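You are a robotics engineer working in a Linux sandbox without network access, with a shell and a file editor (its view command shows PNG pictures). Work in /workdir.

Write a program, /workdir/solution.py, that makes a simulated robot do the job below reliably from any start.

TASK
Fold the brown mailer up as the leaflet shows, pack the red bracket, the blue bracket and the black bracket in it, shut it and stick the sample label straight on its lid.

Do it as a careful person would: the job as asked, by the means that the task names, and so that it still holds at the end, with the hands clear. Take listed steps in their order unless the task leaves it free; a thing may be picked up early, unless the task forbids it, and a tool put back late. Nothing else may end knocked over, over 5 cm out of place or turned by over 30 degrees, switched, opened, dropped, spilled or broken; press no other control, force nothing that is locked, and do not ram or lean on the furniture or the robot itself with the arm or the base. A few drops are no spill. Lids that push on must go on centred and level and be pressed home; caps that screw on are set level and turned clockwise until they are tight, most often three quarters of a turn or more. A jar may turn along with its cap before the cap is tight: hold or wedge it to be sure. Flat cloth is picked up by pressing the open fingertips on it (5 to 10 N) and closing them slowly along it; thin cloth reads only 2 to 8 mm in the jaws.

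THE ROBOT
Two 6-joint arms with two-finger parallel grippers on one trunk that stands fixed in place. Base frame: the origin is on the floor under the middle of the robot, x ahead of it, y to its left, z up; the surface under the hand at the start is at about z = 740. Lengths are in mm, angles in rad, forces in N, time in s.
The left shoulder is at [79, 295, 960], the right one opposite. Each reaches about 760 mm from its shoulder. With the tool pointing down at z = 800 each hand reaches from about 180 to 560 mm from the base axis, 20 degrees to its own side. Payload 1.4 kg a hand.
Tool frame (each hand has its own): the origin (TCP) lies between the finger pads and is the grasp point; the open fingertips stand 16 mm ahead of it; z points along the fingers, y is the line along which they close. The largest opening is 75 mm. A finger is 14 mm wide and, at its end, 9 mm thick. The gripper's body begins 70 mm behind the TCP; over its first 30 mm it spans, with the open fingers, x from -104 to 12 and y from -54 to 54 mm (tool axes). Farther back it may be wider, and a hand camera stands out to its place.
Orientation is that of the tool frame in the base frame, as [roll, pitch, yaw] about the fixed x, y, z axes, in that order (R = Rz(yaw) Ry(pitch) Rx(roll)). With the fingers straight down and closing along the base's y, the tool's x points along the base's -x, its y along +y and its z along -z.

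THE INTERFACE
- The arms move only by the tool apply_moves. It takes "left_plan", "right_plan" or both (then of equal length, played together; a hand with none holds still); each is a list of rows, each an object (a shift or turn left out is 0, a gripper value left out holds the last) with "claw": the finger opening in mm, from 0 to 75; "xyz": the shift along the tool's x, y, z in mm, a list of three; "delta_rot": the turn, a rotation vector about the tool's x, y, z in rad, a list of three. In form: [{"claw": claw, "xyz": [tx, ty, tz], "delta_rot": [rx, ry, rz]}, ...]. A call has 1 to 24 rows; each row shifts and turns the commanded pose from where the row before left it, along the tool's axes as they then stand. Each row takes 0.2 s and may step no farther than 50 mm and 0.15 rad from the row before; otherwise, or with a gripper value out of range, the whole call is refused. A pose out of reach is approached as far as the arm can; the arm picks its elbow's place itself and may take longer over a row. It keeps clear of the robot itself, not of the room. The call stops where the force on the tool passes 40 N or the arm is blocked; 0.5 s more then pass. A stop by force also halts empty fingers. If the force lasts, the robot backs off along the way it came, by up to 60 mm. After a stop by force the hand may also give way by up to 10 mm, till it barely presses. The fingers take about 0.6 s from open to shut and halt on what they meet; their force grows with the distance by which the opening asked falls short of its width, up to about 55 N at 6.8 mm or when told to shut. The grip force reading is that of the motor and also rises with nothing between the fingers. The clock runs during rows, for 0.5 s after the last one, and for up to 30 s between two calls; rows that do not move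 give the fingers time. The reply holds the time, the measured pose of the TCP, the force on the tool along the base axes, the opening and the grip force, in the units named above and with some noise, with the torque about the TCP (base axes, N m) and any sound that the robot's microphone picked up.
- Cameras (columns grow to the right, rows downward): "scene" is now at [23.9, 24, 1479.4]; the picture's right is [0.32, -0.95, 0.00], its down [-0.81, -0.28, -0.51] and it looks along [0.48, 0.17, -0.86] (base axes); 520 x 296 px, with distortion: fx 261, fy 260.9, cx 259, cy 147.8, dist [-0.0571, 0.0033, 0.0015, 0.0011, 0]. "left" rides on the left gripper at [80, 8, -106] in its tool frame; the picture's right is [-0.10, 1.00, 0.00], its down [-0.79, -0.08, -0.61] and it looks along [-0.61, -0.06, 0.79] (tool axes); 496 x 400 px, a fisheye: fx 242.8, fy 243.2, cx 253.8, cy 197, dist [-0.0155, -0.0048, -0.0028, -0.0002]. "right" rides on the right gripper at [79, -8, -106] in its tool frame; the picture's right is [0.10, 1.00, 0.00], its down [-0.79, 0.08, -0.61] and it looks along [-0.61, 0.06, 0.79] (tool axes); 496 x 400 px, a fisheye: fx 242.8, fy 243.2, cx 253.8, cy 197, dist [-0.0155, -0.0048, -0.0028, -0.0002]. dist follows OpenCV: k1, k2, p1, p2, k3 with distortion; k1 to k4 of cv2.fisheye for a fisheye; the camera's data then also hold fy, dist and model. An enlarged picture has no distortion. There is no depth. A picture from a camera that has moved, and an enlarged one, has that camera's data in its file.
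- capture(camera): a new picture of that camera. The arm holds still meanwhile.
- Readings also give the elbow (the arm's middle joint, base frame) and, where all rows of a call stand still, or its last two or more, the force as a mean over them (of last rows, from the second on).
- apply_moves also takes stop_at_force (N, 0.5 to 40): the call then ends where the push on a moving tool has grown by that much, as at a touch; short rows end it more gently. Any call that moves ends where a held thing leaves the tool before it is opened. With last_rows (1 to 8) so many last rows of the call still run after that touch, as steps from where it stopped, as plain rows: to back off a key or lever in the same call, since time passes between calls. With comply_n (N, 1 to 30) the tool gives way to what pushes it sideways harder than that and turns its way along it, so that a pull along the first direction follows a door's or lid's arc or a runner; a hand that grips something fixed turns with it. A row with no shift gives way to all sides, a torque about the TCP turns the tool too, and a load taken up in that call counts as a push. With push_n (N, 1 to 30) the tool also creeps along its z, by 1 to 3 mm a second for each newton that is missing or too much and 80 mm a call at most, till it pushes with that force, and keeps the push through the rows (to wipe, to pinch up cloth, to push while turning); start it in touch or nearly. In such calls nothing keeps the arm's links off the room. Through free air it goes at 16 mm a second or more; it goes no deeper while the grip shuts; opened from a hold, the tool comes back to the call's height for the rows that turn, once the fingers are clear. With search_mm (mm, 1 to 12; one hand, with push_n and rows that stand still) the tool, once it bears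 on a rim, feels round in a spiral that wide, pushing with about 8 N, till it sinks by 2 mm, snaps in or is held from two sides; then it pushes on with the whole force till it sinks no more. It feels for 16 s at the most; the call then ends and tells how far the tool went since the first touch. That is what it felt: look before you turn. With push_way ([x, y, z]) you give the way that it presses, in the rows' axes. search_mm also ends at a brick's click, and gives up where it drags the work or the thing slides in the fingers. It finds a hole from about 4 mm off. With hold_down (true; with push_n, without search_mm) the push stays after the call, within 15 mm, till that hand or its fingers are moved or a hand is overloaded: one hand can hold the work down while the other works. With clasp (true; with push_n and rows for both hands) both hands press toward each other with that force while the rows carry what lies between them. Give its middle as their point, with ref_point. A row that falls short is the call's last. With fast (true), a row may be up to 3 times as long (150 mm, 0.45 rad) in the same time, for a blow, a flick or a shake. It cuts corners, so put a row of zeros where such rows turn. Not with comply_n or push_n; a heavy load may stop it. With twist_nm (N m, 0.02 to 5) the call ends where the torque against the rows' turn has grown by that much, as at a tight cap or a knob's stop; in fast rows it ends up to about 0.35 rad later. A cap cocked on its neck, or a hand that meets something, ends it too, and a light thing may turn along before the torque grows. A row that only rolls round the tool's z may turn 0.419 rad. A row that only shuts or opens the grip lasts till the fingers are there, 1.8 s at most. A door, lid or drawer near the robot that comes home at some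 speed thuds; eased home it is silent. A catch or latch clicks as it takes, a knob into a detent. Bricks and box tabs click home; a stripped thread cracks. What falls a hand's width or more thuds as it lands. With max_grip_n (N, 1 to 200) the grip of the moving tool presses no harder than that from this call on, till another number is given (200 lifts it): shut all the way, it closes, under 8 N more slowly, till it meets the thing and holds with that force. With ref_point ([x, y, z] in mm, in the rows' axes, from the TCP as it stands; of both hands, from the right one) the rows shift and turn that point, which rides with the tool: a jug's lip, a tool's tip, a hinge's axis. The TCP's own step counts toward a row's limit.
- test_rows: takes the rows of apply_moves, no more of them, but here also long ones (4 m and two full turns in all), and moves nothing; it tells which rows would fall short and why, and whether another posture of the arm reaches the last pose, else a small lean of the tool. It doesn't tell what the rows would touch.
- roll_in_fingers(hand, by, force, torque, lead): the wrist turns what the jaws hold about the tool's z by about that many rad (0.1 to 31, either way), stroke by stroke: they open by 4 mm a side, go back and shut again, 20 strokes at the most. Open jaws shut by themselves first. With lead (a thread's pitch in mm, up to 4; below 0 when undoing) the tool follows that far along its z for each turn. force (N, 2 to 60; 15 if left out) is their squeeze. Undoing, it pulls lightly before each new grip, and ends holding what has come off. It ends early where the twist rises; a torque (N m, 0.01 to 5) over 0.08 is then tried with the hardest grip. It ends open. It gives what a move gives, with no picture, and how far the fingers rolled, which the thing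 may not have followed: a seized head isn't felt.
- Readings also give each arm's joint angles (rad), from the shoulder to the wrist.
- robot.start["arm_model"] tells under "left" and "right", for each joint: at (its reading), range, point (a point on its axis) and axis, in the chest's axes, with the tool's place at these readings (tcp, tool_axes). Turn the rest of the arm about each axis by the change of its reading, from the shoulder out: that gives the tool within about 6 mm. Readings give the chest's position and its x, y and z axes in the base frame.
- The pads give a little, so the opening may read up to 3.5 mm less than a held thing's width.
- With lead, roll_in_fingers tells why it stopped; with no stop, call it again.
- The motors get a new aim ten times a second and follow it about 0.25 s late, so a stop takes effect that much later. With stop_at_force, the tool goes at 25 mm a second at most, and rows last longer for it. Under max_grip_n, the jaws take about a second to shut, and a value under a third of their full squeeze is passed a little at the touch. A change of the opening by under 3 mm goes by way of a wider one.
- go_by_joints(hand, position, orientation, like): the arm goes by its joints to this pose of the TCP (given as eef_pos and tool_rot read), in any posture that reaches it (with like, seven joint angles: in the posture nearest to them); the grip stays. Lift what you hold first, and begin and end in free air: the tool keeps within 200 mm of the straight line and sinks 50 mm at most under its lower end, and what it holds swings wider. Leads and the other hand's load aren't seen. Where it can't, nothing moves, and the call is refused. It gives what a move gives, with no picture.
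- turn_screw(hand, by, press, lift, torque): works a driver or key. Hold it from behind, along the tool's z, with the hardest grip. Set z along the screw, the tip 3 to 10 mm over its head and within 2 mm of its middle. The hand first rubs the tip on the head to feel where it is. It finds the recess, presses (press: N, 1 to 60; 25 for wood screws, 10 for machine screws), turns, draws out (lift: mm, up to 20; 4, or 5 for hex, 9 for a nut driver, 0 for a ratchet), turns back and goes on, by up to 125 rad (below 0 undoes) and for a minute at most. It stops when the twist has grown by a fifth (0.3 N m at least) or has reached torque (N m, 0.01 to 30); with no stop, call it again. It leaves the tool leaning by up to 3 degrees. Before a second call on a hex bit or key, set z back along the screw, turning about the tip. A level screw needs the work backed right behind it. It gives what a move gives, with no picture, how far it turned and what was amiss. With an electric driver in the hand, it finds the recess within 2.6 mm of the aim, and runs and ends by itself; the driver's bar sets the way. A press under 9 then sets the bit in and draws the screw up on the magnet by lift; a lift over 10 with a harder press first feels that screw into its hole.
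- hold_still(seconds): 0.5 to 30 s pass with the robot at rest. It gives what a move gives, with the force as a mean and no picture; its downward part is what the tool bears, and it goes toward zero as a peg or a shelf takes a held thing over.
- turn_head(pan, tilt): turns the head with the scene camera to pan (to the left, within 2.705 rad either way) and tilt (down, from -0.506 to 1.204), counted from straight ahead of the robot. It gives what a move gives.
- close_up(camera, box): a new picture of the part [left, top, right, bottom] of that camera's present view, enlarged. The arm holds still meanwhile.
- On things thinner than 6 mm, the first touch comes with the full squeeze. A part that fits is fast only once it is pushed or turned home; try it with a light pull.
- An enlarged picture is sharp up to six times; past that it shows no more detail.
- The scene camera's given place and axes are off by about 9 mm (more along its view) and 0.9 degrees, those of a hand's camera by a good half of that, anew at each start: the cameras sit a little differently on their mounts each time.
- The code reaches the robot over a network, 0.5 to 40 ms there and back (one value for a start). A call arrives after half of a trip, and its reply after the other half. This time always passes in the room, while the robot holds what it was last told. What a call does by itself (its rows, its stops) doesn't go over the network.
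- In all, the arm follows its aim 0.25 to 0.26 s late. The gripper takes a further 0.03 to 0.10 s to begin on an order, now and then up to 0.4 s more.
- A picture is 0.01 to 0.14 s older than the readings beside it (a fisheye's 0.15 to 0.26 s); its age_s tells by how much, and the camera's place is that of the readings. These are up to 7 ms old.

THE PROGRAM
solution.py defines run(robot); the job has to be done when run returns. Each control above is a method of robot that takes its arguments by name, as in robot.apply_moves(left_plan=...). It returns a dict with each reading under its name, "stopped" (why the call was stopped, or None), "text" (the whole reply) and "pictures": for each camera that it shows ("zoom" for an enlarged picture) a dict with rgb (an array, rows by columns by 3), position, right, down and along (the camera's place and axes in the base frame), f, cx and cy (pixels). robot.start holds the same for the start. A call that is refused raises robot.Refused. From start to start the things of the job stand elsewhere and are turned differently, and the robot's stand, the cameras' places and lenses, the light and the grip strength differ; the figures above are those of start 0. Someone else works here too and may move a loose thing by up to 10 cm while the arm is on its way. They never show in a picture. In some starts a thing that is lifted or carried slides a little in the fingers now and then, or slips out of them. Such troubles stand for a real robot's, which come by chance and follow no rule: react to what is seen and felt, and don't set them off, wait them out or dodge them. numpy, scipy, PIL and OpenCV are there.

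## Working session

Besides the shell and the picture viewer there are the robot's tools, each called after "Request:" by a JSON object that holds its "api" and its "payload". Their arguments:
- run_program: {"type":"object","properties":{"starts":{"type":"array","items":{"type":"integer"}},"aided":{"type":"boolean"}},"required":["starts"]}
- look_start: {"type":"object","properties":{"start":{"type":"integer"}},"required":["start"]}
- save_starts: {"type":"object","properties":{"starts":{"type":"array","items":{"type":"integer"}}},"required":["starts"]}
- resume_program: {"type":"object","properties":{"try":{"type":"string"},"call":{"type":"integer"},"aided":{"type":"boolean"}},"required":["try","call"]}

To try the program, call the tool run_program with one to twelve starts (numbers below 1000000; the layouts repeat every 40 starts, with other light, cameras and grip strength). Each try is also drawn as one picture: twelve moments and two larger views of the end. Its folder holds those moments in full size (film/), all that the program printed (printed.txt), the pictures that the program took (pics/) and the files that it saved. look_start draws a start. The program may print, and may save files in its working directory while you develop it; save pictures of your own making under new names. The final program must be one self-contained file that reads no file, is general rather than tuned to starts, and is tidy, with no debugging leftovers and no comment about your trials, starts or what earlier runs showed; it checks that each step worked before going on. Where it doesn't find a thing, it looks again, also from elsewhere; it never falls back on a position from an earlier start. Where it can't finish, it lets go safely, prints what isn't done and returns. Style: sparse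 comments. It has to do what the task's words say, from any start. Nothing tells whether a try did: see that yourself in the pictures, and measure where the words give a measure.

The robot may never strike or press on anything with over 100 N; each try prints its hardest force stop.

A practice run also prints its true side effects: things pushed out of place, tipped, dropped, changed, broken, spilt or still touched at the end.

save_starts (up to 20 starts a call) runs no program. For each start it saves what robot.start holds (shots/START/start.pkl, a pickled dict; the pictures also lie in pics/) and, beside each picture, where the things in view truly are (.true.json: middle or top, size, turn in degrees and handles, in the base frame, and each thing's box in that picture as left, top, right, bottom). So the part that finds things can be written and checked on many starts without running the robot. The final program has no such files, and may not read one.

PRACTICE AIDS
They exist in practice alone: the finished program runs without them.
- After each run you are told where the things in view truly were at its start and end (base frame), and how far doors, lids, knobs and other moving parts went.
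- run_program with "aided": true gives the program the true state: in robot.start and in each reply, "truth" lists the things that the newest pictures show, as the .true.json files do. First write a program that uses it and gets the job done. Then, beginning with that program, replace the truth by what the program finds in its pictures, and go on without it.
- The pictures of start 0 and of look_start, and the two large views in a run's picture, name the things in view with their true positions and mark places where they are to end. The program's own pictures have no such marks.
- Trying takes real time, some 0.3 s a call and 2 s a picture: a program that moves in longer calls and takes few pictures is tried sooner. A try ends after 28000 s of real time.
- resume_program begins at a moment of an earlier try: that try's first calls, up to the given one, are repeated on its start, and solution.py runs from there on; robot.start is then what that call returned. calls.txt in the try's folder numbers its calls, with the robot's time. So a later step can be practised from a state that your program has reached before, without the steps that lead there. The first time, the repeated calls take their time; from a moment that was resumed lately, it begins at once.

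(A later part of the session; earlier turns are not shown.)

```bash
cd /workdir; cat src/g_ways.py
```

```text
# ---------------------------------------------------------------- attitudes and contacts

def tipped(axis, degrees):
    return turns(np.multiply.outer(rad(degrees), axis))


def attitude(camera, toward=0, tilt=0):
    """Fingers down with the camera standing out to one bearing, then pointed toward another (degrees)."""
    return tipped(Z, toward) @ tipped(-Y, tilt) @ tipped(Z, np.subtract(camera, toward) - 180) @ DOWN


def options(*values):
    """Every combination of the values, as one array for each of them."""
    return vec(*product(*values)).T


def attitudes(cameras, towards, tilts):
    return attitude(*vec(*[(c, a, t) for c in cameras for t in tilts for a in (towards if t else [0])]).T)


ATTITUDES = attitudes(range(0, 360, 18), range(0, 360, 20), (0, 12, 23, 33, 43))
STEEPNESS = (1 + ATTITUDES[:, 2, 2]) * 4
LEVEL = np.concatenate([attitudes((a, a + 180), [a], (8, 18, 26, 34, 42)) for a in range(0, 360, 15)])


def xyz(x, y, z):
    return np.stack(np.broadcast_arrays(x, y, z), -1).astype(float)


def tip_at(r, point, tip=TIP):
    """Poses with these attitudes that have a point of the tool at a point."""
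    return stack(r, point - (r @ tip[..., None])[..., 0])


def tip_corners(r, claw):
    return vec(*[(x, s * (claw / 2 + y), 16) for x in (-6, 8) for y in (0, 9) for s in (-1, 1)]) @ r.swapaxes(-1, -2)


def touching(r, claw, point, push):
    """Poses with the fingertips centred on a point as they come up to it along push."""
    tips = tip_corners(r, claw)
    middle = tips.mean(-2)
    return stack(r, point - middle - push * ((tips - middle[..., None, :]) @ push).max(-1)[..., None])


def standing(r, claw, point, push=0 * Z):
    """As touching, but with the fingertips' lowest corner at the point's height."""
    poses = touching(r, claw, point, push)
    poses[..., 2, 3] = point[..., 2] - tip_corners(r, claw)[..., 2].min(-1)
    return poses


def on_edge(r, point, y):
    """Poses with the lower end of a fingertip's edge, at the tool's y, on a point."""
    return tip_at(r, point, xyz(np.where(r[..., 2, 0] > 0.05, -6, np.where(r[..., 2, 0] < -0.05, 8, 1)), y, 16))


def gripping(panel, point, slant=0, flip=1):
    """Poses with the tips closed on a point of a panel's frame, slanted in its plane toward its y."""
    r = tipped(Z, slant) @ np.c_[-Y, Z, -X] @ tipped(Z, 90 - 90 * np.asarray(flip))
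    return panel @ tip_at(r, point)


def toward(r, direction):
    """+1 where the tool's y has a part along a direction, else -1."""
    return np.sign(r[..., 1] @ direction)


# ---------------------------------------------------------------- ways to raise the front and back walls

WALL = LID_Y - WALL_Y
SPRING = 0.58  # the share of a fold that a crease keeps


def prying(box, hand):
    """One finger stands on the base while the other presses on the front wall's edge and rolls up with it."""
    rolls = (14,) if box.angles["front"] < 4 else (18, 22, 26, 30, 34)
    x, slant, camera, roll = options((-66, -44, 44, 66), (-28, -14, 0, 14, 28), (0, 180), rolls)
    ways = Ways(hand, np.abs(slant) / 7 + np.abs(x) / 40 - roll / 3)
    upright = tipped(Y, slant) @ attitude(camera)

    def pose(angle, claw):
        return box.pose @ on_edge(tipped(-X, angle) @ upright, xyz(x, 21 - WALL_Y, CARD),
                                  toward(upright, Y) * (claw / 2 + 9))

    ways.pose, ways.roll, ways.heel = pose, roll, xyz(1, toward(upright, Y) * 42, 16)
    ways.add(shifted(pose(0, 75), Z * 40), 75)
    for angle, claw in ((0, 75), (roll / 2, 64), (roll, 56)):
        ways.add(pose(angle, claw), claw)
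    return ways


def scooping(box, hand):
    """One finger slips under the raised front wall; the jaws shut and swing it upright."""
    tilts = [t for t in (44, 36, 28, 20, 12, 4) if 55 <= t + box.angles["front"] <= 98] or [44]
    x, slant, camera, tilt = options((-68, -52, -36, 36, 52, 68), (-40, -27, -14, 0, 14, 27, 40), (0, 180), tilts)
    ways = Ways(hand, np.abs(slant) / 7 + np.abs(x) / 40 + (max(tilts) - tilt) / 6)
    upright = tipped(Y, slant) @ attitude(camera)
    r, angle = tipped(X, tilt) @ upright, rad(box.angles["front"])
    low = np.maximum(9 * np.sin(rad(tilt)), WALL * np.sin(angle) - 22)
    y = -WALL_Y - WALL * np.cos(angle) + (WALL * np.sin(angle) - low) * np.tan(rad(tilt))
    for out, back, claw in ((11, 60, 30), (11, 14, 30), (10, 0, 30), (-1, 0, 30), (-1, 0, 8)):
        ways.add(box.pose @ backed(on_edge(r, xyz(x, y - out, low), -toward(upright, Y) * claw / 2), back), claw)
    for lean in (tilt, tilt / 2, 0 * tilt):
        point = xyz(x, -WALL_Y, MID) + (WALL - 16) * xyz(0, -np.sin(rad(lean)), np.cos(rad(lean)))
        ways.add(box.pose @ tip_at(tipped(X, lean) @ upright, point), 0)
    return ways


def pinning(box, hand, spots, claw, folds, inward):
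    """The open fingertips press the mailer to the bench, with the hand as far to its own side as may be."""
    s = SIDES[hand]
    poses = np.concatenate([standing(LEVEL, claw, vec(s * x, y, CARD)) for x, y in spots])
    tips = np.abs(spread(poses, xyz(1, (-claw / 2 - 5, claw / 2 + 5), 16))).max(1)
    poses = poses[(tips[:, 0] < max(x for x, _ in spots) + 30) & (tips[:, 1] < 46 + 25 * (box.angles["back"] < 20))]
    aside = (s * spread(poses, hand_points(claw))[..., 0]).min(1)
    poses, aside = poses[aside > -40], aside[aside > -40]
    ways = Ways(hand, (s * poses[:, 0, 3] * inward - np.minimum(aside, 90) * 0.5) / 3)
    cloud = np.concatenate([box.bent(angles).raised() for angles in [{}] + folds])
    ways.add(box.pose @ backed(poses, 40), claw, cloud)
    ways.add(box.pose @ poses, claw, cloud, push=-14 * Z)
    return ways


def sweeping(box, hand):
    """The closed fingers push the front wall over toward the base."""
    ways, start = Weave(hand, STEEPNESS), box.angles["front"]
    rest, r = box.raised(chain("front")), box.pose[:3, :3] @ ATTITUDES
    for k, angle in enumerate([start] * 3 + [a for a in (70, 90, 110, 125, 137) if a > start + 10] + [147]):
        bent = box.bent({"front": angle})
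        push, own = bent.frame("front")[:3, 2], bent.cloud(chain("front"))
        point = at(bent.frame("front"), (43, SIDES[hand] * 22, -MID))
        poses, near = touching(r, 0, point - push * 12 * (k < 2), push), np.linalg.norm(own - point, axis=1) < 35
        ways.add(backed(poses, 50 * (k == 0)), 0, np.r_[rest, own[~near] + push * 4], own[near],
                 17 * unit(push - Z) if angle == 147 else push * np.clip(0.5 * k - 1, 0, 2))
    return ways


def carrying(box, hand, name="front"):
    """A grip on a standing wall from above."""
    y, slant, flip = options((-58, -28, 28, 58), (-40, -22, 0, 22, 40), (1, -1))
    ways = Ways(hand, np.abs(slant) / 10 + np.abs(y) / 20)
    poses, rest = gripping(box.frame(name), xyz(38, y, 0), slant, flip), box.cloud(but=[name])
    ways.add(backed(poses, 45), 26, rest)
    ways.add(poses, 26, rest)
    return ways


def heeled(box, side, angle=15):
    """The blank tilted about its far rear rim, so that the back ear on one side stands off the bench."""
    s = SIDES[side]
    return box.moved(box.pose @ hinge(vec(-s * END_X, 50.8, 0), unit([0.4 * s, 0.92, 0]), -s * rad(angle)))


def heeling(box, side):
    ways = carrying(box, other(side))
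    poses = ways.steps[1][0]
    tilted = heeled(box, side)
    poses = tilted.pose @ inv(box.pose) @ poses
    ways.add(poses, 0)
    ways.add(backed(poses, 55), 30)
    ways.cost = ways.cost + SIDES[side] * (inv(box.pose) @ ways.steps[1][0])[:, 0, 3] / 15
    return ways


# The back wall's fold, the base's pitch, the held ear's fold, and the push downward.
RAISE = ((0, 25, 0, 0), (30, 25, 0, 0), (60, 22, 0, 0), (90, 17, 0, 0), (110, 15, 0, 0), (124, 12, 0, 0))
CRUSH = ((135, 6, -10, 1), (142, 2, -22, 2), (149, 0, -32, 3), (130, 8, -20, 0))
RELAX = ((115, 14, -18, 0), (100, 14, -14, 0), (86, 10, -10, 0))


def pitched(box, back, pitch):
    return box.bent({"back": back}).moved(box.pose @ hinge(vec(0, -WALL_Y, 0), X, rad(pitch)))


def levering(box, side):
    """The flat back ear is the handle by which the back wall is folded against the bench."""
    s, ear = SIDES[side], side + " back ear"
    slant, = options((22, 25, 28, 32))
    ways = Ways(side, np.abs(slant - 28) / 3)

    def grip(state, angle):
        return gripping(state.bent({ear: angle}).frame(ear), vec(29, 16 * s, 0), slant * s, s)

    first = grip(heeled(box, side), 12) if box.angles["back"] < 30 else grip(box, box.angles[ear])
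    ways.add(backed(first, 60), 60)
    ways.add(first, 60)
    for back, pitch, angle, force in tuple(row for row in RAISE if row[0] > box.angles["back"] - 5) + CRUSH + RELAX:
        ways.add(grip(pitched(box, back, pitch), angle), 0, push=-Z * force)
    ways.add(backed(ways.steps[-1][0], 50), 24)
    return ways


def crushing(box, hand):
    """The closed fingers bear down on the back wall while the other hand holds it folded over."""
    r = box.pose[:3, :3] @ attitudes(range(0, 360, 24), range(0, 360, 45), (0, 14, 28))
    ways = Ways(hand, (1 + r[:, 2, 2]) * 12)
    for (back, pitch, *_), force, off in zip(RAISE[-1:] * 2 + CRUSH + CRUSH[-1:], (0, 0, 3, 8, 14, 0, 0), (50, 4, 0, 0, 0, 4, 50)):
        bent = pitched(box, back, pitch)
        push, wall = bent.frame("back")[:3, 2], bent.cloud(["back"])
        point = at(bent.frame("back"), (41, -SIDES[hand] * 30, -MID)) + off * unit(Z - push)
        ways.add(touching(r, 0, point, push), 0, bent.raised(["back"]), wall, force * unit(push - Z))
    return ways


# ---------------------------------------------------------------- ways to close a side

def tucking(box, side, name, last=143):
    """The closed fingers sweep an ear in, low above the base."""
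    ways, start = Weave(side, STEEPNESS), box.angles[name]
    rest, r = box.raised([name]), box.pose[:3, :3] @ ATTITUDES
    for k, angle in enumerate([start] * 3 + [a for a in (30, 60, 90, 115, 132) if a > start + 10] + [last]):
        bent = box.bent({name: angle})
        push, own = unit(bent.frame(name)[:3, 2] * (1, 1, 0)), bent.cloud([name])
        point = at(bent.frame(name), (np.interp(angle, (0, 60), (43, 39)), 0, -MID))
        point[2] = TABLE + np.interp(angle, (100, 135), (12, 6))
        poses = standing(r, 0, point - push * 8 * (k < 2), push)
        ways.add(backed(poses, 50 * (k == 0)), 0, np.r_[rest, own[own[:, 2] > point[2] + 30] + push * 4], own,
                 push * min(0.3 * k, 1.2) * (k > 1))
    return ways


def flap(side):
    return chain(side + " outer")


def curling(box, side):
    """The closed fingertips walk the side flap's end up and in, which breaks its upper creases."""
    s = SIDES[side]
    lean, = options((15, 24, 33))
    ways, r = Ways(side, lean / 6), tipped(X, lean) @ attitude(-90)
    inward, rest = -s * box.pose[:3, 0], box.raised(flap(side))
    for x, z, force, down in ((225, 22, 0, 0), (224, 0, 0, 5), (213, 0, 6.5, 3), (211, 16, 6.5, 0), (205, 31, 5.5, 0),
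                              (194, 44, 4, 0), (178, 52, 3, 0), (160, 54, 1.5, 0), (142, 48, 1.5, 0),
                              (175, 52, 0, 0), (210, 50, 0, 0), (215, 90, 0, 0)):
        ways.add(box.pose @ tip_at(r, vec(s * x, -10, z), vec(8, -9 * toward(r[0], s * X), 16)), 0,
                 rest if x > 170 else NOTHING, push=inward * force - Z * down)
    return ways


def lifting(box, side):
    """A grip on the inner wall lifts the outer one, which breaks its crease."""
    s = SIDES[side]
    slant, = options((20, 30, 40))
    ways, inward = Ways(side, np.abs(slant - 28) / 4), -s * box.pose[:3, 0]

    def grip(outer, slope):
        bent = box.bent({side + " outer": outer, side + " top": slope - outer - 3, side + " inner": 3})
        return gripping(bent.frame(side + " inner"), vec(30, -5 * s, 0), -slant * s, s)

    start, slope = box.angles[side + " outer"], np.clip(sum(box.angles[name] for name in flap(side)), 50, 80)
    ways.add(backed(grip(start, slope), 50), 45)
    ways.add(grip(start, slope), 45)
    for outer, slope in ((max(20, start), 64), (max(40, start), 68), (60, 74), (72, 80)):
        ways.add(grip(outer, slope), 0, push=3 * (Z * np.cos(rad(outer)) + inward * np.sin(rad(outer))))
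    ways.add(grip(40, 66), 0)
    ways.add(backed(grip(40, 66), 45), 40)
    return ways


# The trailing finger's place (x, z), the opening, the leans outward and forward, the pushes inward and down.
ROLL = ((215, 86, 50, 42, 20, 0, 0), (215, 36, 50, 42, 20, 0, 0), (185, 28, 50, 42, 18, 0, 0),
        (150, 28, 50, 42, 15, 0.5, 0), (130, 33, 50, 42, 15, 0.5, 0), (112, 40, 50, 42, 15, 0.5, 0),
        (96, 44, 50, 42, 18, 0.5, 0), (96, 44, 50, 30, 22, 0.5, 0), (96, 44, 52, 18, 28, 0.5, 1),
        (96, 44, 54, 6, 30, 0.5, 2), (96, 32, 50, 3, 30, 0.5, 3), (96, 20, 40, 3, 30, 0.5, 2),
        (96, 12, 28, 3, 30, 0.5, 1), (96, 10, 18, 0, 30, 0, 1))
CLICK = ((99, 30, 28, -3, 30, 0, 0), (99, 30, 12, -6, 30, 0, 0), (97, 14, 12, -6, 30, 0, 8))
LEAVE = ((104, 22, 36, 0, 30, 0, 0), (104, 80, 36, 0, 30, 0, 0))


def seating(box, side):
    """The closed fingertips press on the top of a rolled wall."""
    forward, lean = options((10, 20, 30, 40), (0, 12))
    ways, s = Ways(side, forward / 10 + lean / 4), SIDES[side]
    poses = box.pose @ standing(tipped(X, forward) @ tipped(Y, s * lean) @ attitude(-90), 0, vec(s * 90, -6, 61))
    for up, force in ((30, 0), (0, 0), (0, 16), (0, 0), (30, 0)):
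        ways.add(shifted(poses, Z * up), 0, box.raised(flap(side) + [side + " front ear", side + " back ear"]), push=-Z * force)
    return ways


def rolling(box, side):
    """One finger raises the outer wall while the other rolls the inner wall over it."""
    s = SIDES[side]
    extra, = options((0, 5, 10))
    ways = Ways(side, extra / 3)
    for x, z, claw, lean, forward, force, down in ROLL + CLICK + LEAVE:
        r = tipped(X, forward + extra) @ tipped(Y, s * lean) @ attitude(-90)
        y = -np.tan(rad(30)) * max(z - 44, 0) * (x < 200)
        ways.add(box.pose @ tip_at(r, vec(s * x, y, z), vec(8, toward(r[0], s * X) * claw / 2, 16)), claw,
                 push=-s * box.pose[:3, 0] * force - Z * down)
    return ways


# ---------------------------------------------------------------- ways to fold and shut the lid

def lid_attitudes(box, side, slant, swing, flip):
    """Fingers pointing inward along the lid's plane and closing across it."""
    s = SIDES[side]
    r = gripping(np.eye(4), 0 * X, -s * (90 - slant), flip)[:, :3, :3]
    return box.frame("lid")[:3, :3] @ r @ tipped(X, swing * flip)


def holding(box, side):
    """A pinch on the lid and its flat wing."""
    slant, flip = options((0, 15, 30, 45, 60), (1, -1))
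    ways, rest = Ways(side), box.cloud(but=[side + " wing", "lid"])
    poses = tip_at(lid_attitudes(box, side, slant, 0 * slant, flip),
                   at(box.frame("lid"), (38, -SIDES[side] * (WING_X - 12), 0)))
    ways.add(backed(poses, 70), 40, box.cloud())
    ways.add(poses, 40, rest)
    return ways


def bending(box, side, name):
    """A grip on a wing or on the tuck turns it on its crease."""
    s = SIDES[side]
    if name == "tuck":
        spot, slant, flip = options(range(3), (0, 20, 35, 50, 65, 80, 90), (1, -1))
        point, slant, angles = vec((30, 52, 0), (24, 62, 0), (34, 30, 0))[spot.astype(int)] * (1, -s, 1), -s * slant, (30, 55, 75, 95, 75, 55)
    else:
        y, slant, flip = options((-10, 0, 8), (0, 15, 30, 45, 60), (1, -1))
        point, slant, angles = xyz(24, y * s, 0), s * slant, (20, 42, 65, 42)
    ways, rest = Ways(side), box.cloud(but=[name])
    poses = [gripping(box.bent({name: a}).frame(name), point, slant, flip) for a in (box.angles[name], *angles)]
    ways.add(backed(poses[0], 50), 30, rest)
    ways.add(poses[0], 30, rest)
    for pose in poses[1:]:
        ways.add(pose, 0, rest)
    ways.add(poses[-1], 30, rest)
    ways.add(backed(poses[-1], 50), 30, rest)
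    return ways


def folding(box, side):
    """One finger pushes a wing over while the other passes behind the lid; then they pinch it flat."""
    name = side + " wing"
    slant, swing, flip = options((0, 8, 15, 22, 30, 38, 45, 60), (-8, 0, 8), (1, -1))
    ways, r = Ways(side, np.abs(swing) / 5), lid_attitudes(box, side, slant, swing, flip)
    crease, rest = box.crease(name), box.cloud(but=[name, "lid"])
    y = at(inv(crease), at(box.frame("lid"), (55, 0, 0)))[1]
    lead = xyz(1, toward(r, crease[:3, 2]) * 24.5, 16)
    ways.add(backed(tip_at(r, at(crease, (40, y, -4)), lead), 45), 40, box.cloud())
    for x, z, along, across in ((40, -4, 0, 0), (33, 18, 0, 0.5), (18, 34, -1, 1), (0, 38, -2, 0.3),
                                (-20, 38, -3, -0.5), (-42, 38, -2.5, -0.5)):
        ways.add(tip_at(r, at(crease, (x, y, z)), lead), 40, rest, push=crease[:3, :3] @ vec(along, 0, across))
    ways.add(shifted(ways.steps[-1][0], -crease[:3, 2] * 13), 0, rest)
    return ways


def tipping(box, hand, grips):
    """The hand that pinches the lid folds it forward against the bench, then lets go."""
    ways, hold = Ways(hand), inv(box.frame("lid")) @ grips
    for angle, force in ((box.angles["lid"], 0), (15, 3), (30, 3), (45, 3), (28, 0)):
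        lid = box.bent({"lid": angle}).frame("lid")
        ways.add(lid @ hold, 0, push=-Z * force)
    ways.add(shifted(lid @ hold, lid[:3, 2] * 22), 62)
    ways.add(backed(ways.steps[-1][0], 70), 62)
    return ways


def backing(box, hand):
    """The closed fingers stand on the bench as a stop behind the back wall."""
    s = SIDES[hand]
    r = attitudes(range(0, 360, 15), range(0, 360, 15), (25, 35, 45, 52))
    poses = np.concatenate([standing(r, 0, vec(s * x, WALL_Y + 4, 0), -Y) for x in (15, 35, 55)])
    aside = (s * spread(poses, hand_points(0))[..., 0]).min(1)
    poses = poses[aside > 0]
    ways = Ways(hand, np.abs(s * spread(poses, TIP[None])[:, 0, 0] - 25) / 8)
    lid = np.concatenate([box.bent({"lid": a}).cloud(["lid", "tuck"]) for a in (box.angles["lid"], 60)])
    ways.add(box.pose @ shifted(poses, (0, 20, 20)), 0, box.cloud())
    ways.add(box.pose @ poses, 0, np.r_[lid, box.cloud(but=["lid", "tuck", "back", "base"])], box.cloud(["back"]))
    return ways


def shutting(box, hand):
    """The lower finger steers the tuck in behind the front wall, then the upper one brings the lid down."""
    tilt, lean, swing, camera, x = options((42, 48), (-24, -12, 0, 12, 24), (-24, -12, 0, 12, 24), (0, 180), (-25, 25))
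    ways = Ways(hand, (np.abs(lean) + np.abs(swing)) / 10 + SIDES[hand] * x / 12)
    r = box.pose[:3, :3] @ tipped(Z, swing) @ tipped(Y, lean) @ tipped(X, tilt) @ attitude(camera)
    lower, lid, tuck = -toward(r, box.pose[:3, 1]), box.angles["lid"], box.angles["tuck"]
    for a, b, force in ((lid, tuck - 16, 0), (lid, tuck, 0), (40, 66, 1), (50, 82, 2), (57, 94, 3), (66, 96, 3.3),
                        (73, 96, 3.3)):
        bent = box.bent({"lid": a, "tuck": b})
        ways.add(tip_at(r, at(bent.frame("tuck"), xyz(36, -x, -MID)), xyz(1, lower * 21, 16)), 42,
                 bent.raised(chain("lid") + ["front"]), push=bent.frame("tuck")[:3, 2] * force)
    for claw in (32, 22, 12):
        ways.add(tip_at(r, at(box.pose, xyz(x, -57, 64)), xyz(1, lower * claw / 2, 16)), claw, push=-4 * Z)
    ways.add(shifted(ways.steps[-1][0], Z * 30), 12)
    poses = tip_at(r, at(box.pose, xyz(x, -30, 62)))
    for up, force in ((30, 0), (0, 0), (0, 8), (0, 0), (60, 0)):
        ways.add(shifted(poses, Z * up), 0, push=-Z * force)
    return ways


# ---------------------------------------------------------------- ways to move the brackets and the label

def cuboid(xs, ys, zs):
    return vec(*product(xs, ys, zs))


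def moving(hand, name, start, ends, cloud, claw=48, twists=(-20, 0, 20), leans=(0,)):
    """A grip on a bracket's web takes it from one pose to any of the others. Jaws set askew turn it as they shut."""
    camera, tilt, twist, lean, end = options((90, 270), (-46, -36, -24, -12, 0, 12, 24, 36, 46), twists, leans,
                                             range(len(ends)))
    ways = Ways(hand, np.abs(tilt) / 12 + np.abs(twist) / 9 + np.abs(lean) / 5, but=[name])
    ways.ends, r = ends[end.astype(int)], attitude(camera, camera + 180, tilt)
    hold, askew = tip_at(r, Z * 14), tipped(Z, twist) @ tipped(Y, lean) @ r
    pick = tip_at(askew, xyz(-lean / 20, 0, 14))
    pick[:, 2, 3] += np.maximum(3 - pick[:, 2, 3] - tip_corners(askew, claw)[..., 2].min(1), 0)
    pick = start @ pick
    own = at(start, np.r_[cuboid((-7, 7), (-33, -20, 20, 33), (8, 22, 36)), cuboid((-12, 12), (-22, 0, 22), [6])])
    ways.add(backed(pick, 60), claw, cloud)
    ways.add(pick, claw, cloud, own)
    ways.add(shifted(pick, Z * 60), 8)
    ways.add(shifted(ways.ends @ hold, Z * 70), 8, cloud)
    ways.add(ways.ends @ hold, 26, cloud)
    ways.add(backed(ways.ends @ hold, 75), 26, cloud)
    return ways


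MANNERS = ({}, {"claw": 62, "twists": (-42, 42)}, {"claw": 38, "twists": (-35, -18, 0, 18, 35), "leans": (-42, -24, 24, 42)})


def slots(box, x):
    return np.array([box.pose @ flat(x, 0, yaw, CARD + 1) for yaw in (0, np.pi)])


def label_place(box):
    return box.pose @ flat(18, 4, 0, 59)


def labelling(box, hand, label):
    """A pinch on the label's overhang takes it off the feeder and lays it on the lid."""
    slope, slant, flip, turn = options((25, 35, 45), (-75, -55, -35, -18, 0, 18, 35, 55, 75), (1, -1), (0, 180))
    ways = Ways(hand, np.abs(slope - 25) / 8 + np.abs(slant) / 25 + turn / 90, but=["label"])
    ways.places = label_place(box) @ stack(tipped(Z, turn), 0 * X)

    def grip(slope, up):
        edge = stack(tipped(Z, -90) @ tipped(-Y, slope), xyz(np.sign(slant) * np.minimum(np.abs(slant) / 3, 18), -26, up))
        return gripping(edge, 0 * X, slant, flip)

    pick, lay = label @ grip(slope, 0), ways.places @ grip(slope + 8, 9)
    ways.add(backed(pick, 45), 30, box.cloud())
    ways.add(pick, 30, box.cloud())
    ways.add(shifted(pick, Z * 15 - label[:3, 1] * 10), 0)
    ways.add(shifted(pick, Z * 70 - label[:3, 1] * 30), 0)
    ways.add(shifted(lay, Z * 60), 0)
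    ways.add(lay, 0, box.cloud(but=["lid"]))
    for back, up in ((0, 6), (14, 6), (40, 10), (60, 40)):
        ways.add(stack(np.eye(3), Z * up - ways.places[:, :3, 1] * back) @ lay, 14)
    return ways


def dabbing(hand, place, spots, cloud=NOTHING):
    """The closed fingertips press on spots of the label."""
    ways = Ways(hand, (1 + LEVEL[:, 2, 2]) * 8)
    for spot in spots:
        poses = place @ standing(LEVEL, 0, vec(*spot, 0))
        ways.add(shifted(poses, Z * 22), 0, cloud)
        ways.add(poses, 0, cloud)
    return ways
```

```bash
cd /workdir; cat src/a_base.py src/b_rig.py src/c_box.py
```

```text
import re
from contextlib import contextmanager
from functools import cached_property
from itertools import product

import cv2
import numpy as np
from scipy.ndimage import map_coordinates
from scipy.optimize import least_squares
from scipy.spatial import ConvexHull
from scipy.spatial.transform import Rotation

TABLE = 740.0
HANDS = ("left", "right")
X, Y, Z = np.eye(3)
rad = np.radians


class Failed(Exception):
    pass


class Stopped(Failed):
    """The arm met more resistance than the robot allows."""


class Cramped(Failed):
    """There is no room for a motion."""


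def other(hand):
    return HANDS[hand == "left"]


def vec(*a):
    return np.array(a, float)


def unit(v):
    v = np.asarray(v, float)
    return v / np.linalg.norm(v, axis=-1, keepdims=True)


def dot(a, b):
    return (a * b).sum(-1)


def rot(v):
    x, y, z = v
    a = (x * x + y * y + z * z) ** 0.5
    if a < 1e-12:
        return np.eye(3)
    k = np.array([[0, -z, y], [z, 0, -x], [-y, x, 0]]) / a
    return np.eye(3) + np.sin(a) * k + (1 - np.cos(a)) * k @ k


def rotvec(r):
    return Rotation.from_matrix(r).as_rotvec()


def frame(r=np.eye(3), p=(0, 0, 0)):
    t = np.eye(4)
    t[:3, :3], t[:3, 3] = r, p
    return t


def inv(t):
    return frame(t[:3, :3].T, -t[:3, :3].T @ t[:3, 3])


def at(t, p):
    return np.asarray(p, float) @ t[:3, :3].T + t[:3, 3]


def nudge(x):
    return frame(rot(x[3:6]), x[:3])


def hinge(point, axis, angle):
    r = rot(np.asarray(axis, float) * angle)
    return frame(r, point - r @ point)


def flat(x, y, yaw, z=TABLE):
    return frame(rot(Z * yaw), (x, y, z))


def yaw_of(t):
    return np.arctan2(t[1, 0], t[0, 0])


def wrap(a, period=2 * np.pi):
    return (a + period / 2) % period - period / 2


def blend(a, b, s):
    turn = rot(s * rotvec(b[:3, :3] @ a[:3, :3].T))
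    return frame(turn @ a[:3, :3], (1 - s) * a[:3, 3] + s * b[:3, 3])


def gap(a, b):
    return np.linalg.norm(a[:3, 3] - b[:3, 3]), np.linalg.norm(rotvec(a[:3, :3].T @ b[:3, :3]))


def shifted(poses, d):
    return frame(p=d) @ poses


def turns(v):
    """Rotation matrices for a stack of rotation vectors."""
    return Rotation.from_rotvec(v.reshape(-1, 3)).as_matrix().reshape(v.shape[:-1] + (3, 3))


def stack(r, p):
    t = np.zeros(np.broadcast_shapes(r.shape[:-2], np.shape(p)[:-1]) + (4, 4))
    t[..., :3, :3], t[..., :3, 3], t[..., 3, 3] = r, p, 1
    return t


def backed(poses, distance):
    return poses @ frame(p=(0, 0, -distance))


def read_pose(reply, hand):
    r = Rotation.from_euler("xyz", reply[hand + "_tool_rot"]).as_matrix()
    return frame(r, reply[hand + "_eef_pos"])


# ---------------------------------------------------------------- arms

WRIST = vec(-44, 0, -166.3)
JOINTS = [0, 1, 3, 4, 5, 6]
MASSES = vec(0, 1.4, 1.0, 0.45, 0.4, 0.7)
GIVE = vec(0, 0.00075, 0.0003, 0.0055, 0.007, 0)  # unread bending, rad per N m
SOFT = 1 / vec(80, 80, 80, 10.5, 10, 10)  # the motors' yield, rad per N m
DRAG = vec(2.5, 7, 4, 4, 6, 4.5) / 1000  # how far friction makes each joint trail, rad
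CROOK = np.arctan2(60, 245)
TIP = vec(1, 0, 16)


class Arm:
    """Kinematics. `error` holds the joints' offsets from their readings, then the shoulder's misplacement."""

    def __init__(self, hand, start):
        model = start["arm_model"][hand]
        chest = np.array(start["chest position"], float)
        self.hand = hand
        self.side = 1 if hand == "left" else -1
        self.points = np.array(model["point"])[JOINTS] + chest
        self.axes = unit(np.array(model["axis"])[JOINTS])
        self.twists = [np.r_[np.c_[np.cross(np.eye(3), a), np.cross(p, a)], np.zeros((1, 4))]
                       for p, a in zip(self.points, self.axes)]
        self.zero = np.array(model["at"])[JOINTS]
        self.limits = np.array(model["range"])[JOINTS]
        axes = Rotation.from_matrix(np.array(model["tool_axes"]).T).as_matrix()
        self.tool = frame(axes, model["tcp"] + chest)
        self.error = np.zeros(11)
        self.command = read_pose(start, hand)
        self.astray = 0.0
        self.claw, self.contact = 75.0, TIP
        self.bias = np.zeros(6)
        self.want = self.push = np.zeros(6)
        self.note(start)
        self.forget()

    def forget(self):
        """Takes where the arm is for where it should be."""
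        self.aim, self.want, self.push = self.pose, self.q, np.zeros(3)
        self.trend = self.lag = np.zeros(6)

    def note(self, reply):
        self.q = np.array(reply[self.hand + "_joint angles"])[JOINTS]
        self.lag = (self.want - self.q) * self.push.any()
        self.read = read_pose(reply, self.hand)
        self.force = np.array(reply[self.hand + "_wrist_force"])
        self.width, self.squeeze = reply[self.hand + "_width"], reply[self.hand + "_grip_force"]

    def links(self, q):
        t, out = np.eye(4), []
        for twist, d in zip(self.twists, (q - self.zero).T[..., None, None]):
            t = t @ (np.eye(4) + np.sin(d) * twist + (1 - np.cos(d)) * (twist @ twist))
            out.append(t)
        return out

    def fk(self, q):
        return self.links(q)[-1] @ self.tool

    def ik(self, goal):
        """Joint angles for one pose or a stack of them; nan beyond reach."""
        x, y, z, p = np.moveaxis(goal[..., :3, :], -1, 0)
        wrist = p + WRIST[0] * x + WRIST[2] * z - self.points[0] * (1, 1, 0) - self.points[1] * Z
        bearing = np.arctan2(wrist[..., 1], wrist[..., 0])
        out = np.stack([np.cos(bearing), np.sin(bearing), 0 * bearing], -1)
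        pitch = np.arctan2(dot(z, out), z[..., 2]) % (2 * np.pi)
        r, h = dot(wrist, out) - 20 - 74 * np.sin(pitch), wrist[..., 2] - 74 * np.cos(pitch)
        upper, fore = 264.0, np.hypot(60, 245)
        with np.errstate(invalid="ignore"):
            elbow = np.arccos((r * r + h * h - upper ** 2 - fore ** 2) / (2 * upper * fore))
        shoulder = np.arctan2(r, h) - np.arctan2(fore * np.sin(elbow), upper + fore * np.cos(elbow))
        across = np.cos(pitch)[..., None] * out - np.sin(pitch)[..., None] * Z
        return np.stack([-self.side * bearing, shoulder, elbow + CROOK, pitch - shoulder - elbow - CROOK,
                         np.arccos(np.clip(-self.side * dot(z, np.cross(Z, out)), -1, 1)),
                         self.side * np.arctan2(dot(y, across), dot(x, across))], -1)

    def margin(self, q):
        return np.nan_to_num(np.minimum(q - self.limits[:, 0], self.limits[:, 1] - q).min(-1), nan=-1)

    def sag(self, q):
        """The joints' unread bending under the arm's weight; left out for a stack of postures."""
        if q.ndim > 1:
            return 0
        links = self.links(q)
        p = np.array([at(l, p) for l, p in zip(links, self.points)])
        axes = np.array([l[:3, :3] @ a for l, a in zip(links, self.axes)])
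        centres = np.array([p[0], (p[1] + p[2]) / 2, (p[2] + p[3]) / 2, p[4], p[5],
                            at(links[-1] @ self.tool, (-40, 0, -90))])
        moments = np.cumsum((MASSES[:, None] * centres)[::-1], 0)[::-1] - np.cumsum(MASSES[::-1])[::-1, None] * p
        return GIVE * 9.81e-3 * (moments[:, 0] * axes[:, 1] - moments[:, 1] * axes[:, 0])

    def shoulder(self, error):
        return frame(p=error[6:9]) @ hinge(self.points[0], (error[9], error[10], 0), 1)

    def truly(self, q, error=None, sag=None):
        error = self.error if error is None else error
        return self.shoulder(error) @ self.fk(q + error[:6] + (self.sag(q) if sag is None else sag))

    def solve(self, goal):
        """Joint readings that put the tool truly at goal."""
        q = self.ik(inv(self.shoulder(self.error)) @ goal)
        return q - self.error[:6] - self.sag(q)

    def strain(self, q, force):
        """How far the command has to lead each joint for the tips to press with a force."""
        links = self.links(q)
        tip = links[-1] @ self.tool @ np.r_[self.contact, 1]
        return SOFT / 1000 * np.stack([dot(l[..., :3, :3] @ a, np.cross((tip - l @ np.r_[p, 1])[..., :3], force))
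                                       for l, a, p in zip(links, self.axes, self.points)], -1)

    def stretch(self, a, b):
        """The gap between two postures. Much beyond 1, the robot takes the arm for blocked."""
        d = self.fk(a) - self.fk(b)
        return np.maximum(np.linalg.norm(d[..., :3, 3], axis=-1) / 96, np.linalg.norm(d[..., :3, :3], axis=(-2, -1)) / 0.395)

    def order(self, goal, push):
        """The next pose to command so that the tool is at goal while its tips press with push (N)."""
        q = self.solve(goal)
        if self.margin(q) < 0:
            raise Failed("a pose is out of the %s arm's reach" % self.hand)
        self.trend = np.clip(self.trend + (q - self.want) / 0.004, -1, 1)
        self.aim, self.want, self.push = goal, q, push
        lead = DRAG * self.trend - self.bias
        if push.any():
            more = self.strain(q, push)
            full = self.stretch(q, q + more)
            lagging = max(self.stretch(q - self.lag, q + more) - full, 0)
            lead = lead + more * min(1, np.clip(1.13 - lagging, 0.5, 1) / full)
        return self.fk(np.clip(q + lead, self.limits[:, 0] + 0.015, self.limits[:, 1] - 0.015))

    @property
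    def pose(self):
        return self.truly(self.q)


# ---------------------------------------------------------------- cameras

def camera_pose(pic):
    axes = np.column_stack([pic["right"], pic["down"], pic["along"]])
    return frame(Rotation.from_matrix(axes).as_matrix(), pic["position"])


def pixels(pic, q):
    x, y, z = q[..., 0], q[..., 1], q[..., 2]
    if pic.get("model") == "fisheye":
        r = np.hypot(x, y) + 1e-9
        th = np.arctan2(r, z)
        s = th * np.polyval(np.r_[pic["dist"][::-1], 1], th * th) / r
        u, v = x * s, y * s
    else:
        u, v = x / np.maximum(z, 1), y / np.maximum(z, 1)
        if pic.get("model") == "radial":
            k1, k2, p1, p2, k3 = pic["dist"]
            r2 = np.minimum(u * u + v * v, 3)
            s = 1 + r2 * (k1 + r2 * (k2 + r2 * k3))
            u, v = (u * s + 2 * p1 * u * v + p2 * (r2 + 2 * u * u),
                    v * s + p1 * (r2 + 2 * v * v) + 2 * p2 * u * v)
    return np.stack([pic["cx"] + pic["f"] * u, pic["cy"] + pic.get("fy", pic["f"]) * v], -1)


def project(pic, cam, points):
    return pixels(pic, at(inv(cam), points))


def sample(image, uv):
    return map_coordinates(image, [uv[..., 1], uv[..., 0]], order=1, cval=np.nan)


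# ---------------------------------------------------------------- the robot

DOWN = np.diag([-1.0, 1.0, -1.0])


class Eye:
    """What a camera's true mount (error[:6]) and lens (error[6:9]) have beyond the given ones."""

    def __init__(self, pic):
        self.pic = {k: v for k, v in pic.items() if k != "rgb"}
        self.tone = bench_tone(pic)
        self.nominal = np.eye(4)
        self.error = np.zeros(9)
        self.tips = [None, None]

    def corrected(self, pic, error=None):
        scale, du, dv = (self.error if error is None else error)[6:9]
        zoom = pic["f"] / self.pic["f"]
        return dict(pic, f=pic["f"] * (1 + scale), fy=pic.get("fy", pic["f"]) * (1 + scale),
                    cx=pic["cx"] + du * zoom, cy=pic["cy"] + dv * zoom)


class Rig:
    """Moves both hands along true poses and keeps track of what they were told."""

    def __init__(self, robot):
        self.robot = robot
        self.arms = {h: Arm(h, robot.start) for h in HANDS}
        self.last, self.clicks = robot.start, 0
        self.eyes = {name: Eye(pic) for name, pic in robot.start["pictures"].items()}
        for hand, arm in self.arms.items():
            self.eyes[hand].nominal = inv(arm.fk(arm.q)) @ camera_pose(robot.start["pictures"][hand])

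    def __getitem__(self, hand):
        return self.arms[hand]

    def call(self, name, **args):
        reply = getattr(self.robot, name)(**args)
        if "left_eef_pos" in reply:
            self.last = reply
            for arm in self.arms.values():
                arm.note(reply)
        self.clicks += sum(line.count("click") for line in reply["text"].splitlines() if line.startswith("heard"))
        return reply

    def wait(self, seconds):
        self.call("hold_still", seconds=seconds)

    def send(self, rows):
        """One call of rows, each a dict hand -> (commanded pose, opening)."""
        plans = {}
        for hand in rows[0]:
            arm = self[hand]
            plans[hand + "_plan"] = plan = []
            for pose, arm.claw in (row[hand] for row in rows):
                step = inv(arm.command) @ pose
                shift, turn = step[:3, 3].round(1), rotvec(step[:3, :3]).round(3)
                plan.append({"xyz": shift.tolist(), "delta_rot": turn.tolist(), "claw": float(np.clip(arm.claw, 0, 75))})
                arm.command = arm.command @ frame(rot(turn), shift)
        reply = self.call("apply_moves", **plans)
        for hand, arm in self.arms.items():
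            short = re.search(hand + r" hand out of reach: row ([\d, ]+)\(.*?short by ([\d.]+) mm and ([\d.]+) rad", reply["text"])
            if short:
                arm.astray += len(short[1].split(",")) * (1 + float(short[2]) + 60 * float(short[3]))
            if reply["stopped"]:
                arm.command = arm.read
        return reply

    def play(self, rows, restore=True):
        """Plays rows, and takes them up again where card has merely slid out of the fingers.
        Any stop relaxes both arms, so an idle hand has its push restored."""
        holds = {hand: (arm.command, arm.claw) for hand, arm in self.arms.items()}
        moving, slips = list(rows[0]), 0
        while rows:
            batch, here = [], {hand: self[hand].command for hand in rows[0]}
            for row in rows:
                count = int(max(max(np.divide(gap(here[h], row[h][0]), (49, 0.147))) for h in row)) + 1
                batch += [{h: (blend(here[h], row[h][0], (k + 1) / count), row[h][1]) for h in row} for k in range(count)]
                here = {h: row[h][0] for h in row}
            reply, rows = self.send(batch[:24]), batch[24:]
            why = reply["stopped"] or ("a hand fell short" if max(self[hand].astray for hand in here) > 25 else "")
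            if "left the tool" in why and slips < 4:
                done = int(re.search(r"in row (\d+)", reply["text"])[1])
                rows, slips = [dict(holds, **row) for row in batch[done - 1:]], slips + 1
            elif why:
                for hand in moving:
                    self[hand].forget()
                idle = {hand: hold for hand, hold in holds.items() if hand not in moving}
                if reply["stopped"] and idle and restore:
                    self.play([idle], False)
                raise (Stopped if reply["stopped"] else Failed)(why)

    def move(self, step=25.0, turn=0.12, rest=0, **ways):
        """ways: hand -> leg or legs; a leg is a true pose, or (pose, opening), or (pose, opening, push)."""
        ways = {h: w if isinstance(w, list) else [w] for h, w in ways.items()}
        rows, here = [], {h: (self[h].aim, self[h].claw, self[h].push) for h in ways}
        for k in range(max(map(len, ways.values()))):
            goals = {}
            for hand, way in ways.items():
                leg = way[min(k, len(way) - 1)]
                leg = leg if isinstance(leg, tuple) else (leg,)
                goals[hand] = leg + (None, here[hand][1], np.zeros(3))[len(leg):]
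            count = int(np.ceil(max(max(*np.divide(gap(here[h][0], goals[h][0]), (step, turn)), 1,
                                        np.linalg.norm(goals[h][2] - here[h][2]) / 4) for h in ways)))
            for s in np.arange(1, count + 1) / count:
                rows.append({})
                for hand in ways:
                    (a, ca, fa), (b, cb, fb) = here[hand], goals[hand]
                    rows[-1][hand] = self[hand].order(blend(a, b, s), fa + s * (fb - fa)), ca + s * (cb - ca)
            here = goals
        self.play(rows + rows[-1:] * rest)

    def go(self, hand, legs, step=6.0, turn=0.07, rest=1):
        self.move(step, turn, rest, **{hand: legs})

    def strive(self, hand, legs, *pace, **more):
        """As go, for legs that bear on something. Tells whether the arm got through."""
        try:
            self.go(hand, legs, *pace, **more)
        except Stopped:
            return False
        return True

    def press(self, hand, leg, *pace, **more):
        """A leg that ends in a hard push; if that stops the arm, it is tried more gently."""
        pose, claw, push = leg
        if not any(self.strive(hand, (pose, claw, push * share), *pace, **more) for share in (1, 0.7, 0.45)):
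            raise Stopped("the %s arm is held up" % hand)

    def settle(self, hand):
        """After a move through free air: allows for where the arm has come to rest."""
        arm = self[hand]
        arm.bias = np.clip(arm.bias + 0.8 * (arm.q - arm.want), -0.025, 0.025)

    def jump(self, hand, pose):
        arm = self[hand]
        q = arm.solve(pose)
        order = arm.fk(q)
        self.call("go_by_joints", hand=hand, position=order[:3, 3].tolist(),
                  orientation=Rotation.from_matrix(order[:3, :3]).as_euler("xyz").tolist(),
                  like=np.insert(q, 2, 0).tolist())
        arm.command, arm.astray, arm.bias = order, 0.0, np.zeros(6)
        arm.forget()

    def grip(self, hand, claw, rest=1):
        self.play([{hand: (self[hand].command, claw)}] * (1 + rest))

    def look(self, camera, box=None):
        if box is None:
            pic = self.call("capture", camera=camera)["pictures"][camera]
        else:
            pic = self.call("close_up", camera=camera, box=[int(b) for b in box])["pictures"]["zoom"]
        eye = self.eyes[camera]
        base = camera_pose(pic) if camera == "scene" else self[camera].pose @ eye.nominal
        view = View(eye.corrected(pic), base @ nudge(eye.error), eye.tone)
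        view.raw, view.camera = pic, camera
        return view


# ---------------------------------------------------------------- the mailer

CARD = 3.0
MID = CARD / 2
WALL_X, WALL_Y, EAR_X, WING_X = 93.4, 56.6, 90.2, 82.6
TOP_X, INNER_X, END_X = 151.4, 158.2, 213.8
LID_Y, TUCK_Y, END_Y = 114.5, 224.6, 277.0
SIDES = {"left": -1, "right": 1}


def both(half):
    return np.array(half + [(-x, y) for x, y in half[::-1] if x], float)


class Panel:
    """One stiff piece of the blank. Its frame sits on its crease, with x pointing across it and z inward."""

    def __init__(self, parent, origin, bearing, outline):
        self.parent = parent
        self.seat = flat(*origin, rad(bearing), MID)
        outline = np.array(outline, float)
        area = np.sum(outline[:, 0] * np.roll(outline[:, 1], -1) - outline[:, 1] * np.roll(outline[:, 0], -1))
        outline = outline if area > 0 else outline[::-1]
        self.outline = at(inv(self.seat), np.c_[outline, np.full(len(outline), MID)])
        self.length = self.outline[:, 0].max()
        corners = self.outline[:, :2].astype(np.float32)
        grid = np.mgrid[8:self.length:14, -98:99:14].reshape(2, -1).T
        inside = [p for p in grid if cv2.pointPolygonTest(corners, tuple(map(float, p)), True) > 3]
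        rim = [a + (b - a) * s for a, b in zip(corners, np.roll(corners, -1, 0))
               for s in np.arange(0, 1, 1 / np.ceil(np.linalg.norm(b - a) / 8))]
        self.points = np.pad(np.array(rim + inside), ((0, 0), (0, 1)))


def cut_panels():
    notch = [(0, -103.3), (5.5, -104.8), (9.5, -108.8), (11, -114.3)]
    ear = vec((90.2, 60), (138, 60), (142, 64), (142, 96.8), (117.5, 110.8), (90.2, 112.5))
    wing = vec((82.6, 117.7), (92.3, 119.2), (102.6, 125.6), (114.7, 138.7), (130.8, 164.3), (130.8, 201.2),
               (82.6, 217.6))
    tuck = [(77.1, TUCK_Y), (77.1, 253), (76.1, 260.7), (72.2, 268.4), (64.7, 274.5), (54.5, END_Y)]
    inner = [(53.9, INNER_X), (50.8, END_X), (41, END_X), (39.5, 216.5), (20, 216.5), (18.5, END_X)]
    panels = {
        "base": Panel(None, (0, 0), 0, both([(WALL_X, -WALL_Y), (WALL_X, WALL_Y)])),
        "front": Panel("base", (0, -WALL_Y), -90, both(notch + [(EAR_X, -114.3), (EAR_X, -WALL_Y)])),
        "back": Panel("base", (0, WALL_Y), 90, both([(EAR_X, WALL_Y), (EAR_X, LID_Y)])),
        "lid": Panel("back", (0, LID_Y), 90, both([(WING_X, LID_Y), (WING_X, TUCK_Y)])),
        "tuck": Panel("lid", (0, TUCK_Y), 90, both(tuck))}
    for side, s in SIDES.items():
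        bearing = 90 - 90 * s
        for name, parent, x, half in (("outer", "base", WALL_X, [(58.2, WALL_X), (58.2, TOP_X)]),
                                      ("top", side + " outer", TOP_X, [(53.9, TOP_X), (53.9, INNER_X)]),
                                      ("inner", side + " top", INNER_X, inner)):
            panels[side + " " + name] = Panel(parent, (s * x, 0), bearing, both(half)[:, ::-1] * (s, 1))
        panels[side + " front ear"] = Panel("front", (s * EAR_X, -80), bearing, ear * (s, -1))
        panels[side + " back ear"] = Panel("back", (s * EAR_X, 80), bearing, ear * (s, 1))
        panels[side + " wing"] = Panel("lid", (s * WING_X, 182), bearing, wing * (s, 1))
    return panels


PANELS = cut_panels()


def chain(name):
    """A panel and all that hang on it."""
    names = [name]
    for child, panel in PANELS.items():
        if panel.parent in names:
            names.append(child)
    return names


def folded(degrees):
    return frame(rot(-Y * rad(degrees)))


class Box:
    """Where the mailer's base lies and how far each crease is folded, in degrees."""

    def __init__(self, pose, angles=None):
        self.pose = pose
        self.angles = dict(dict.fromkeys(list(PANELS)[1:], 0.0), **(angles or {}))
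        self.frames = {}

    def crease(self, name):
        """The panel's frame as it would be with its crease flat."""
        panel = PANELS[name]
        if panel.parent is None:
            return self.pose @ panel.seat
        return self.frame(panel.parent) @ inv(PANELS[panel.parent].seat) @ panel.seat

    def frame(self, name):
        if name not in self.frames:
            self.frames[name] = self.crease(name) @ folded(self.angles.get(name, 0))
        return self.frames[name]

    def bent(self, angles):
        return Box(self.pose, dict(self.angles, **angles))

    def moved(self, pose):
        return Box(pose, self.angles)

    def cloud(self, names=PANELS, but=()):
        return np.concatenate([at(self.frame(name), PANELS[name].points) for name in names if name not in but])

    def raised(self, but=()):
        points = self.cloud(but=but)
        return points[points[:, 2] > TABLE + 12]
```

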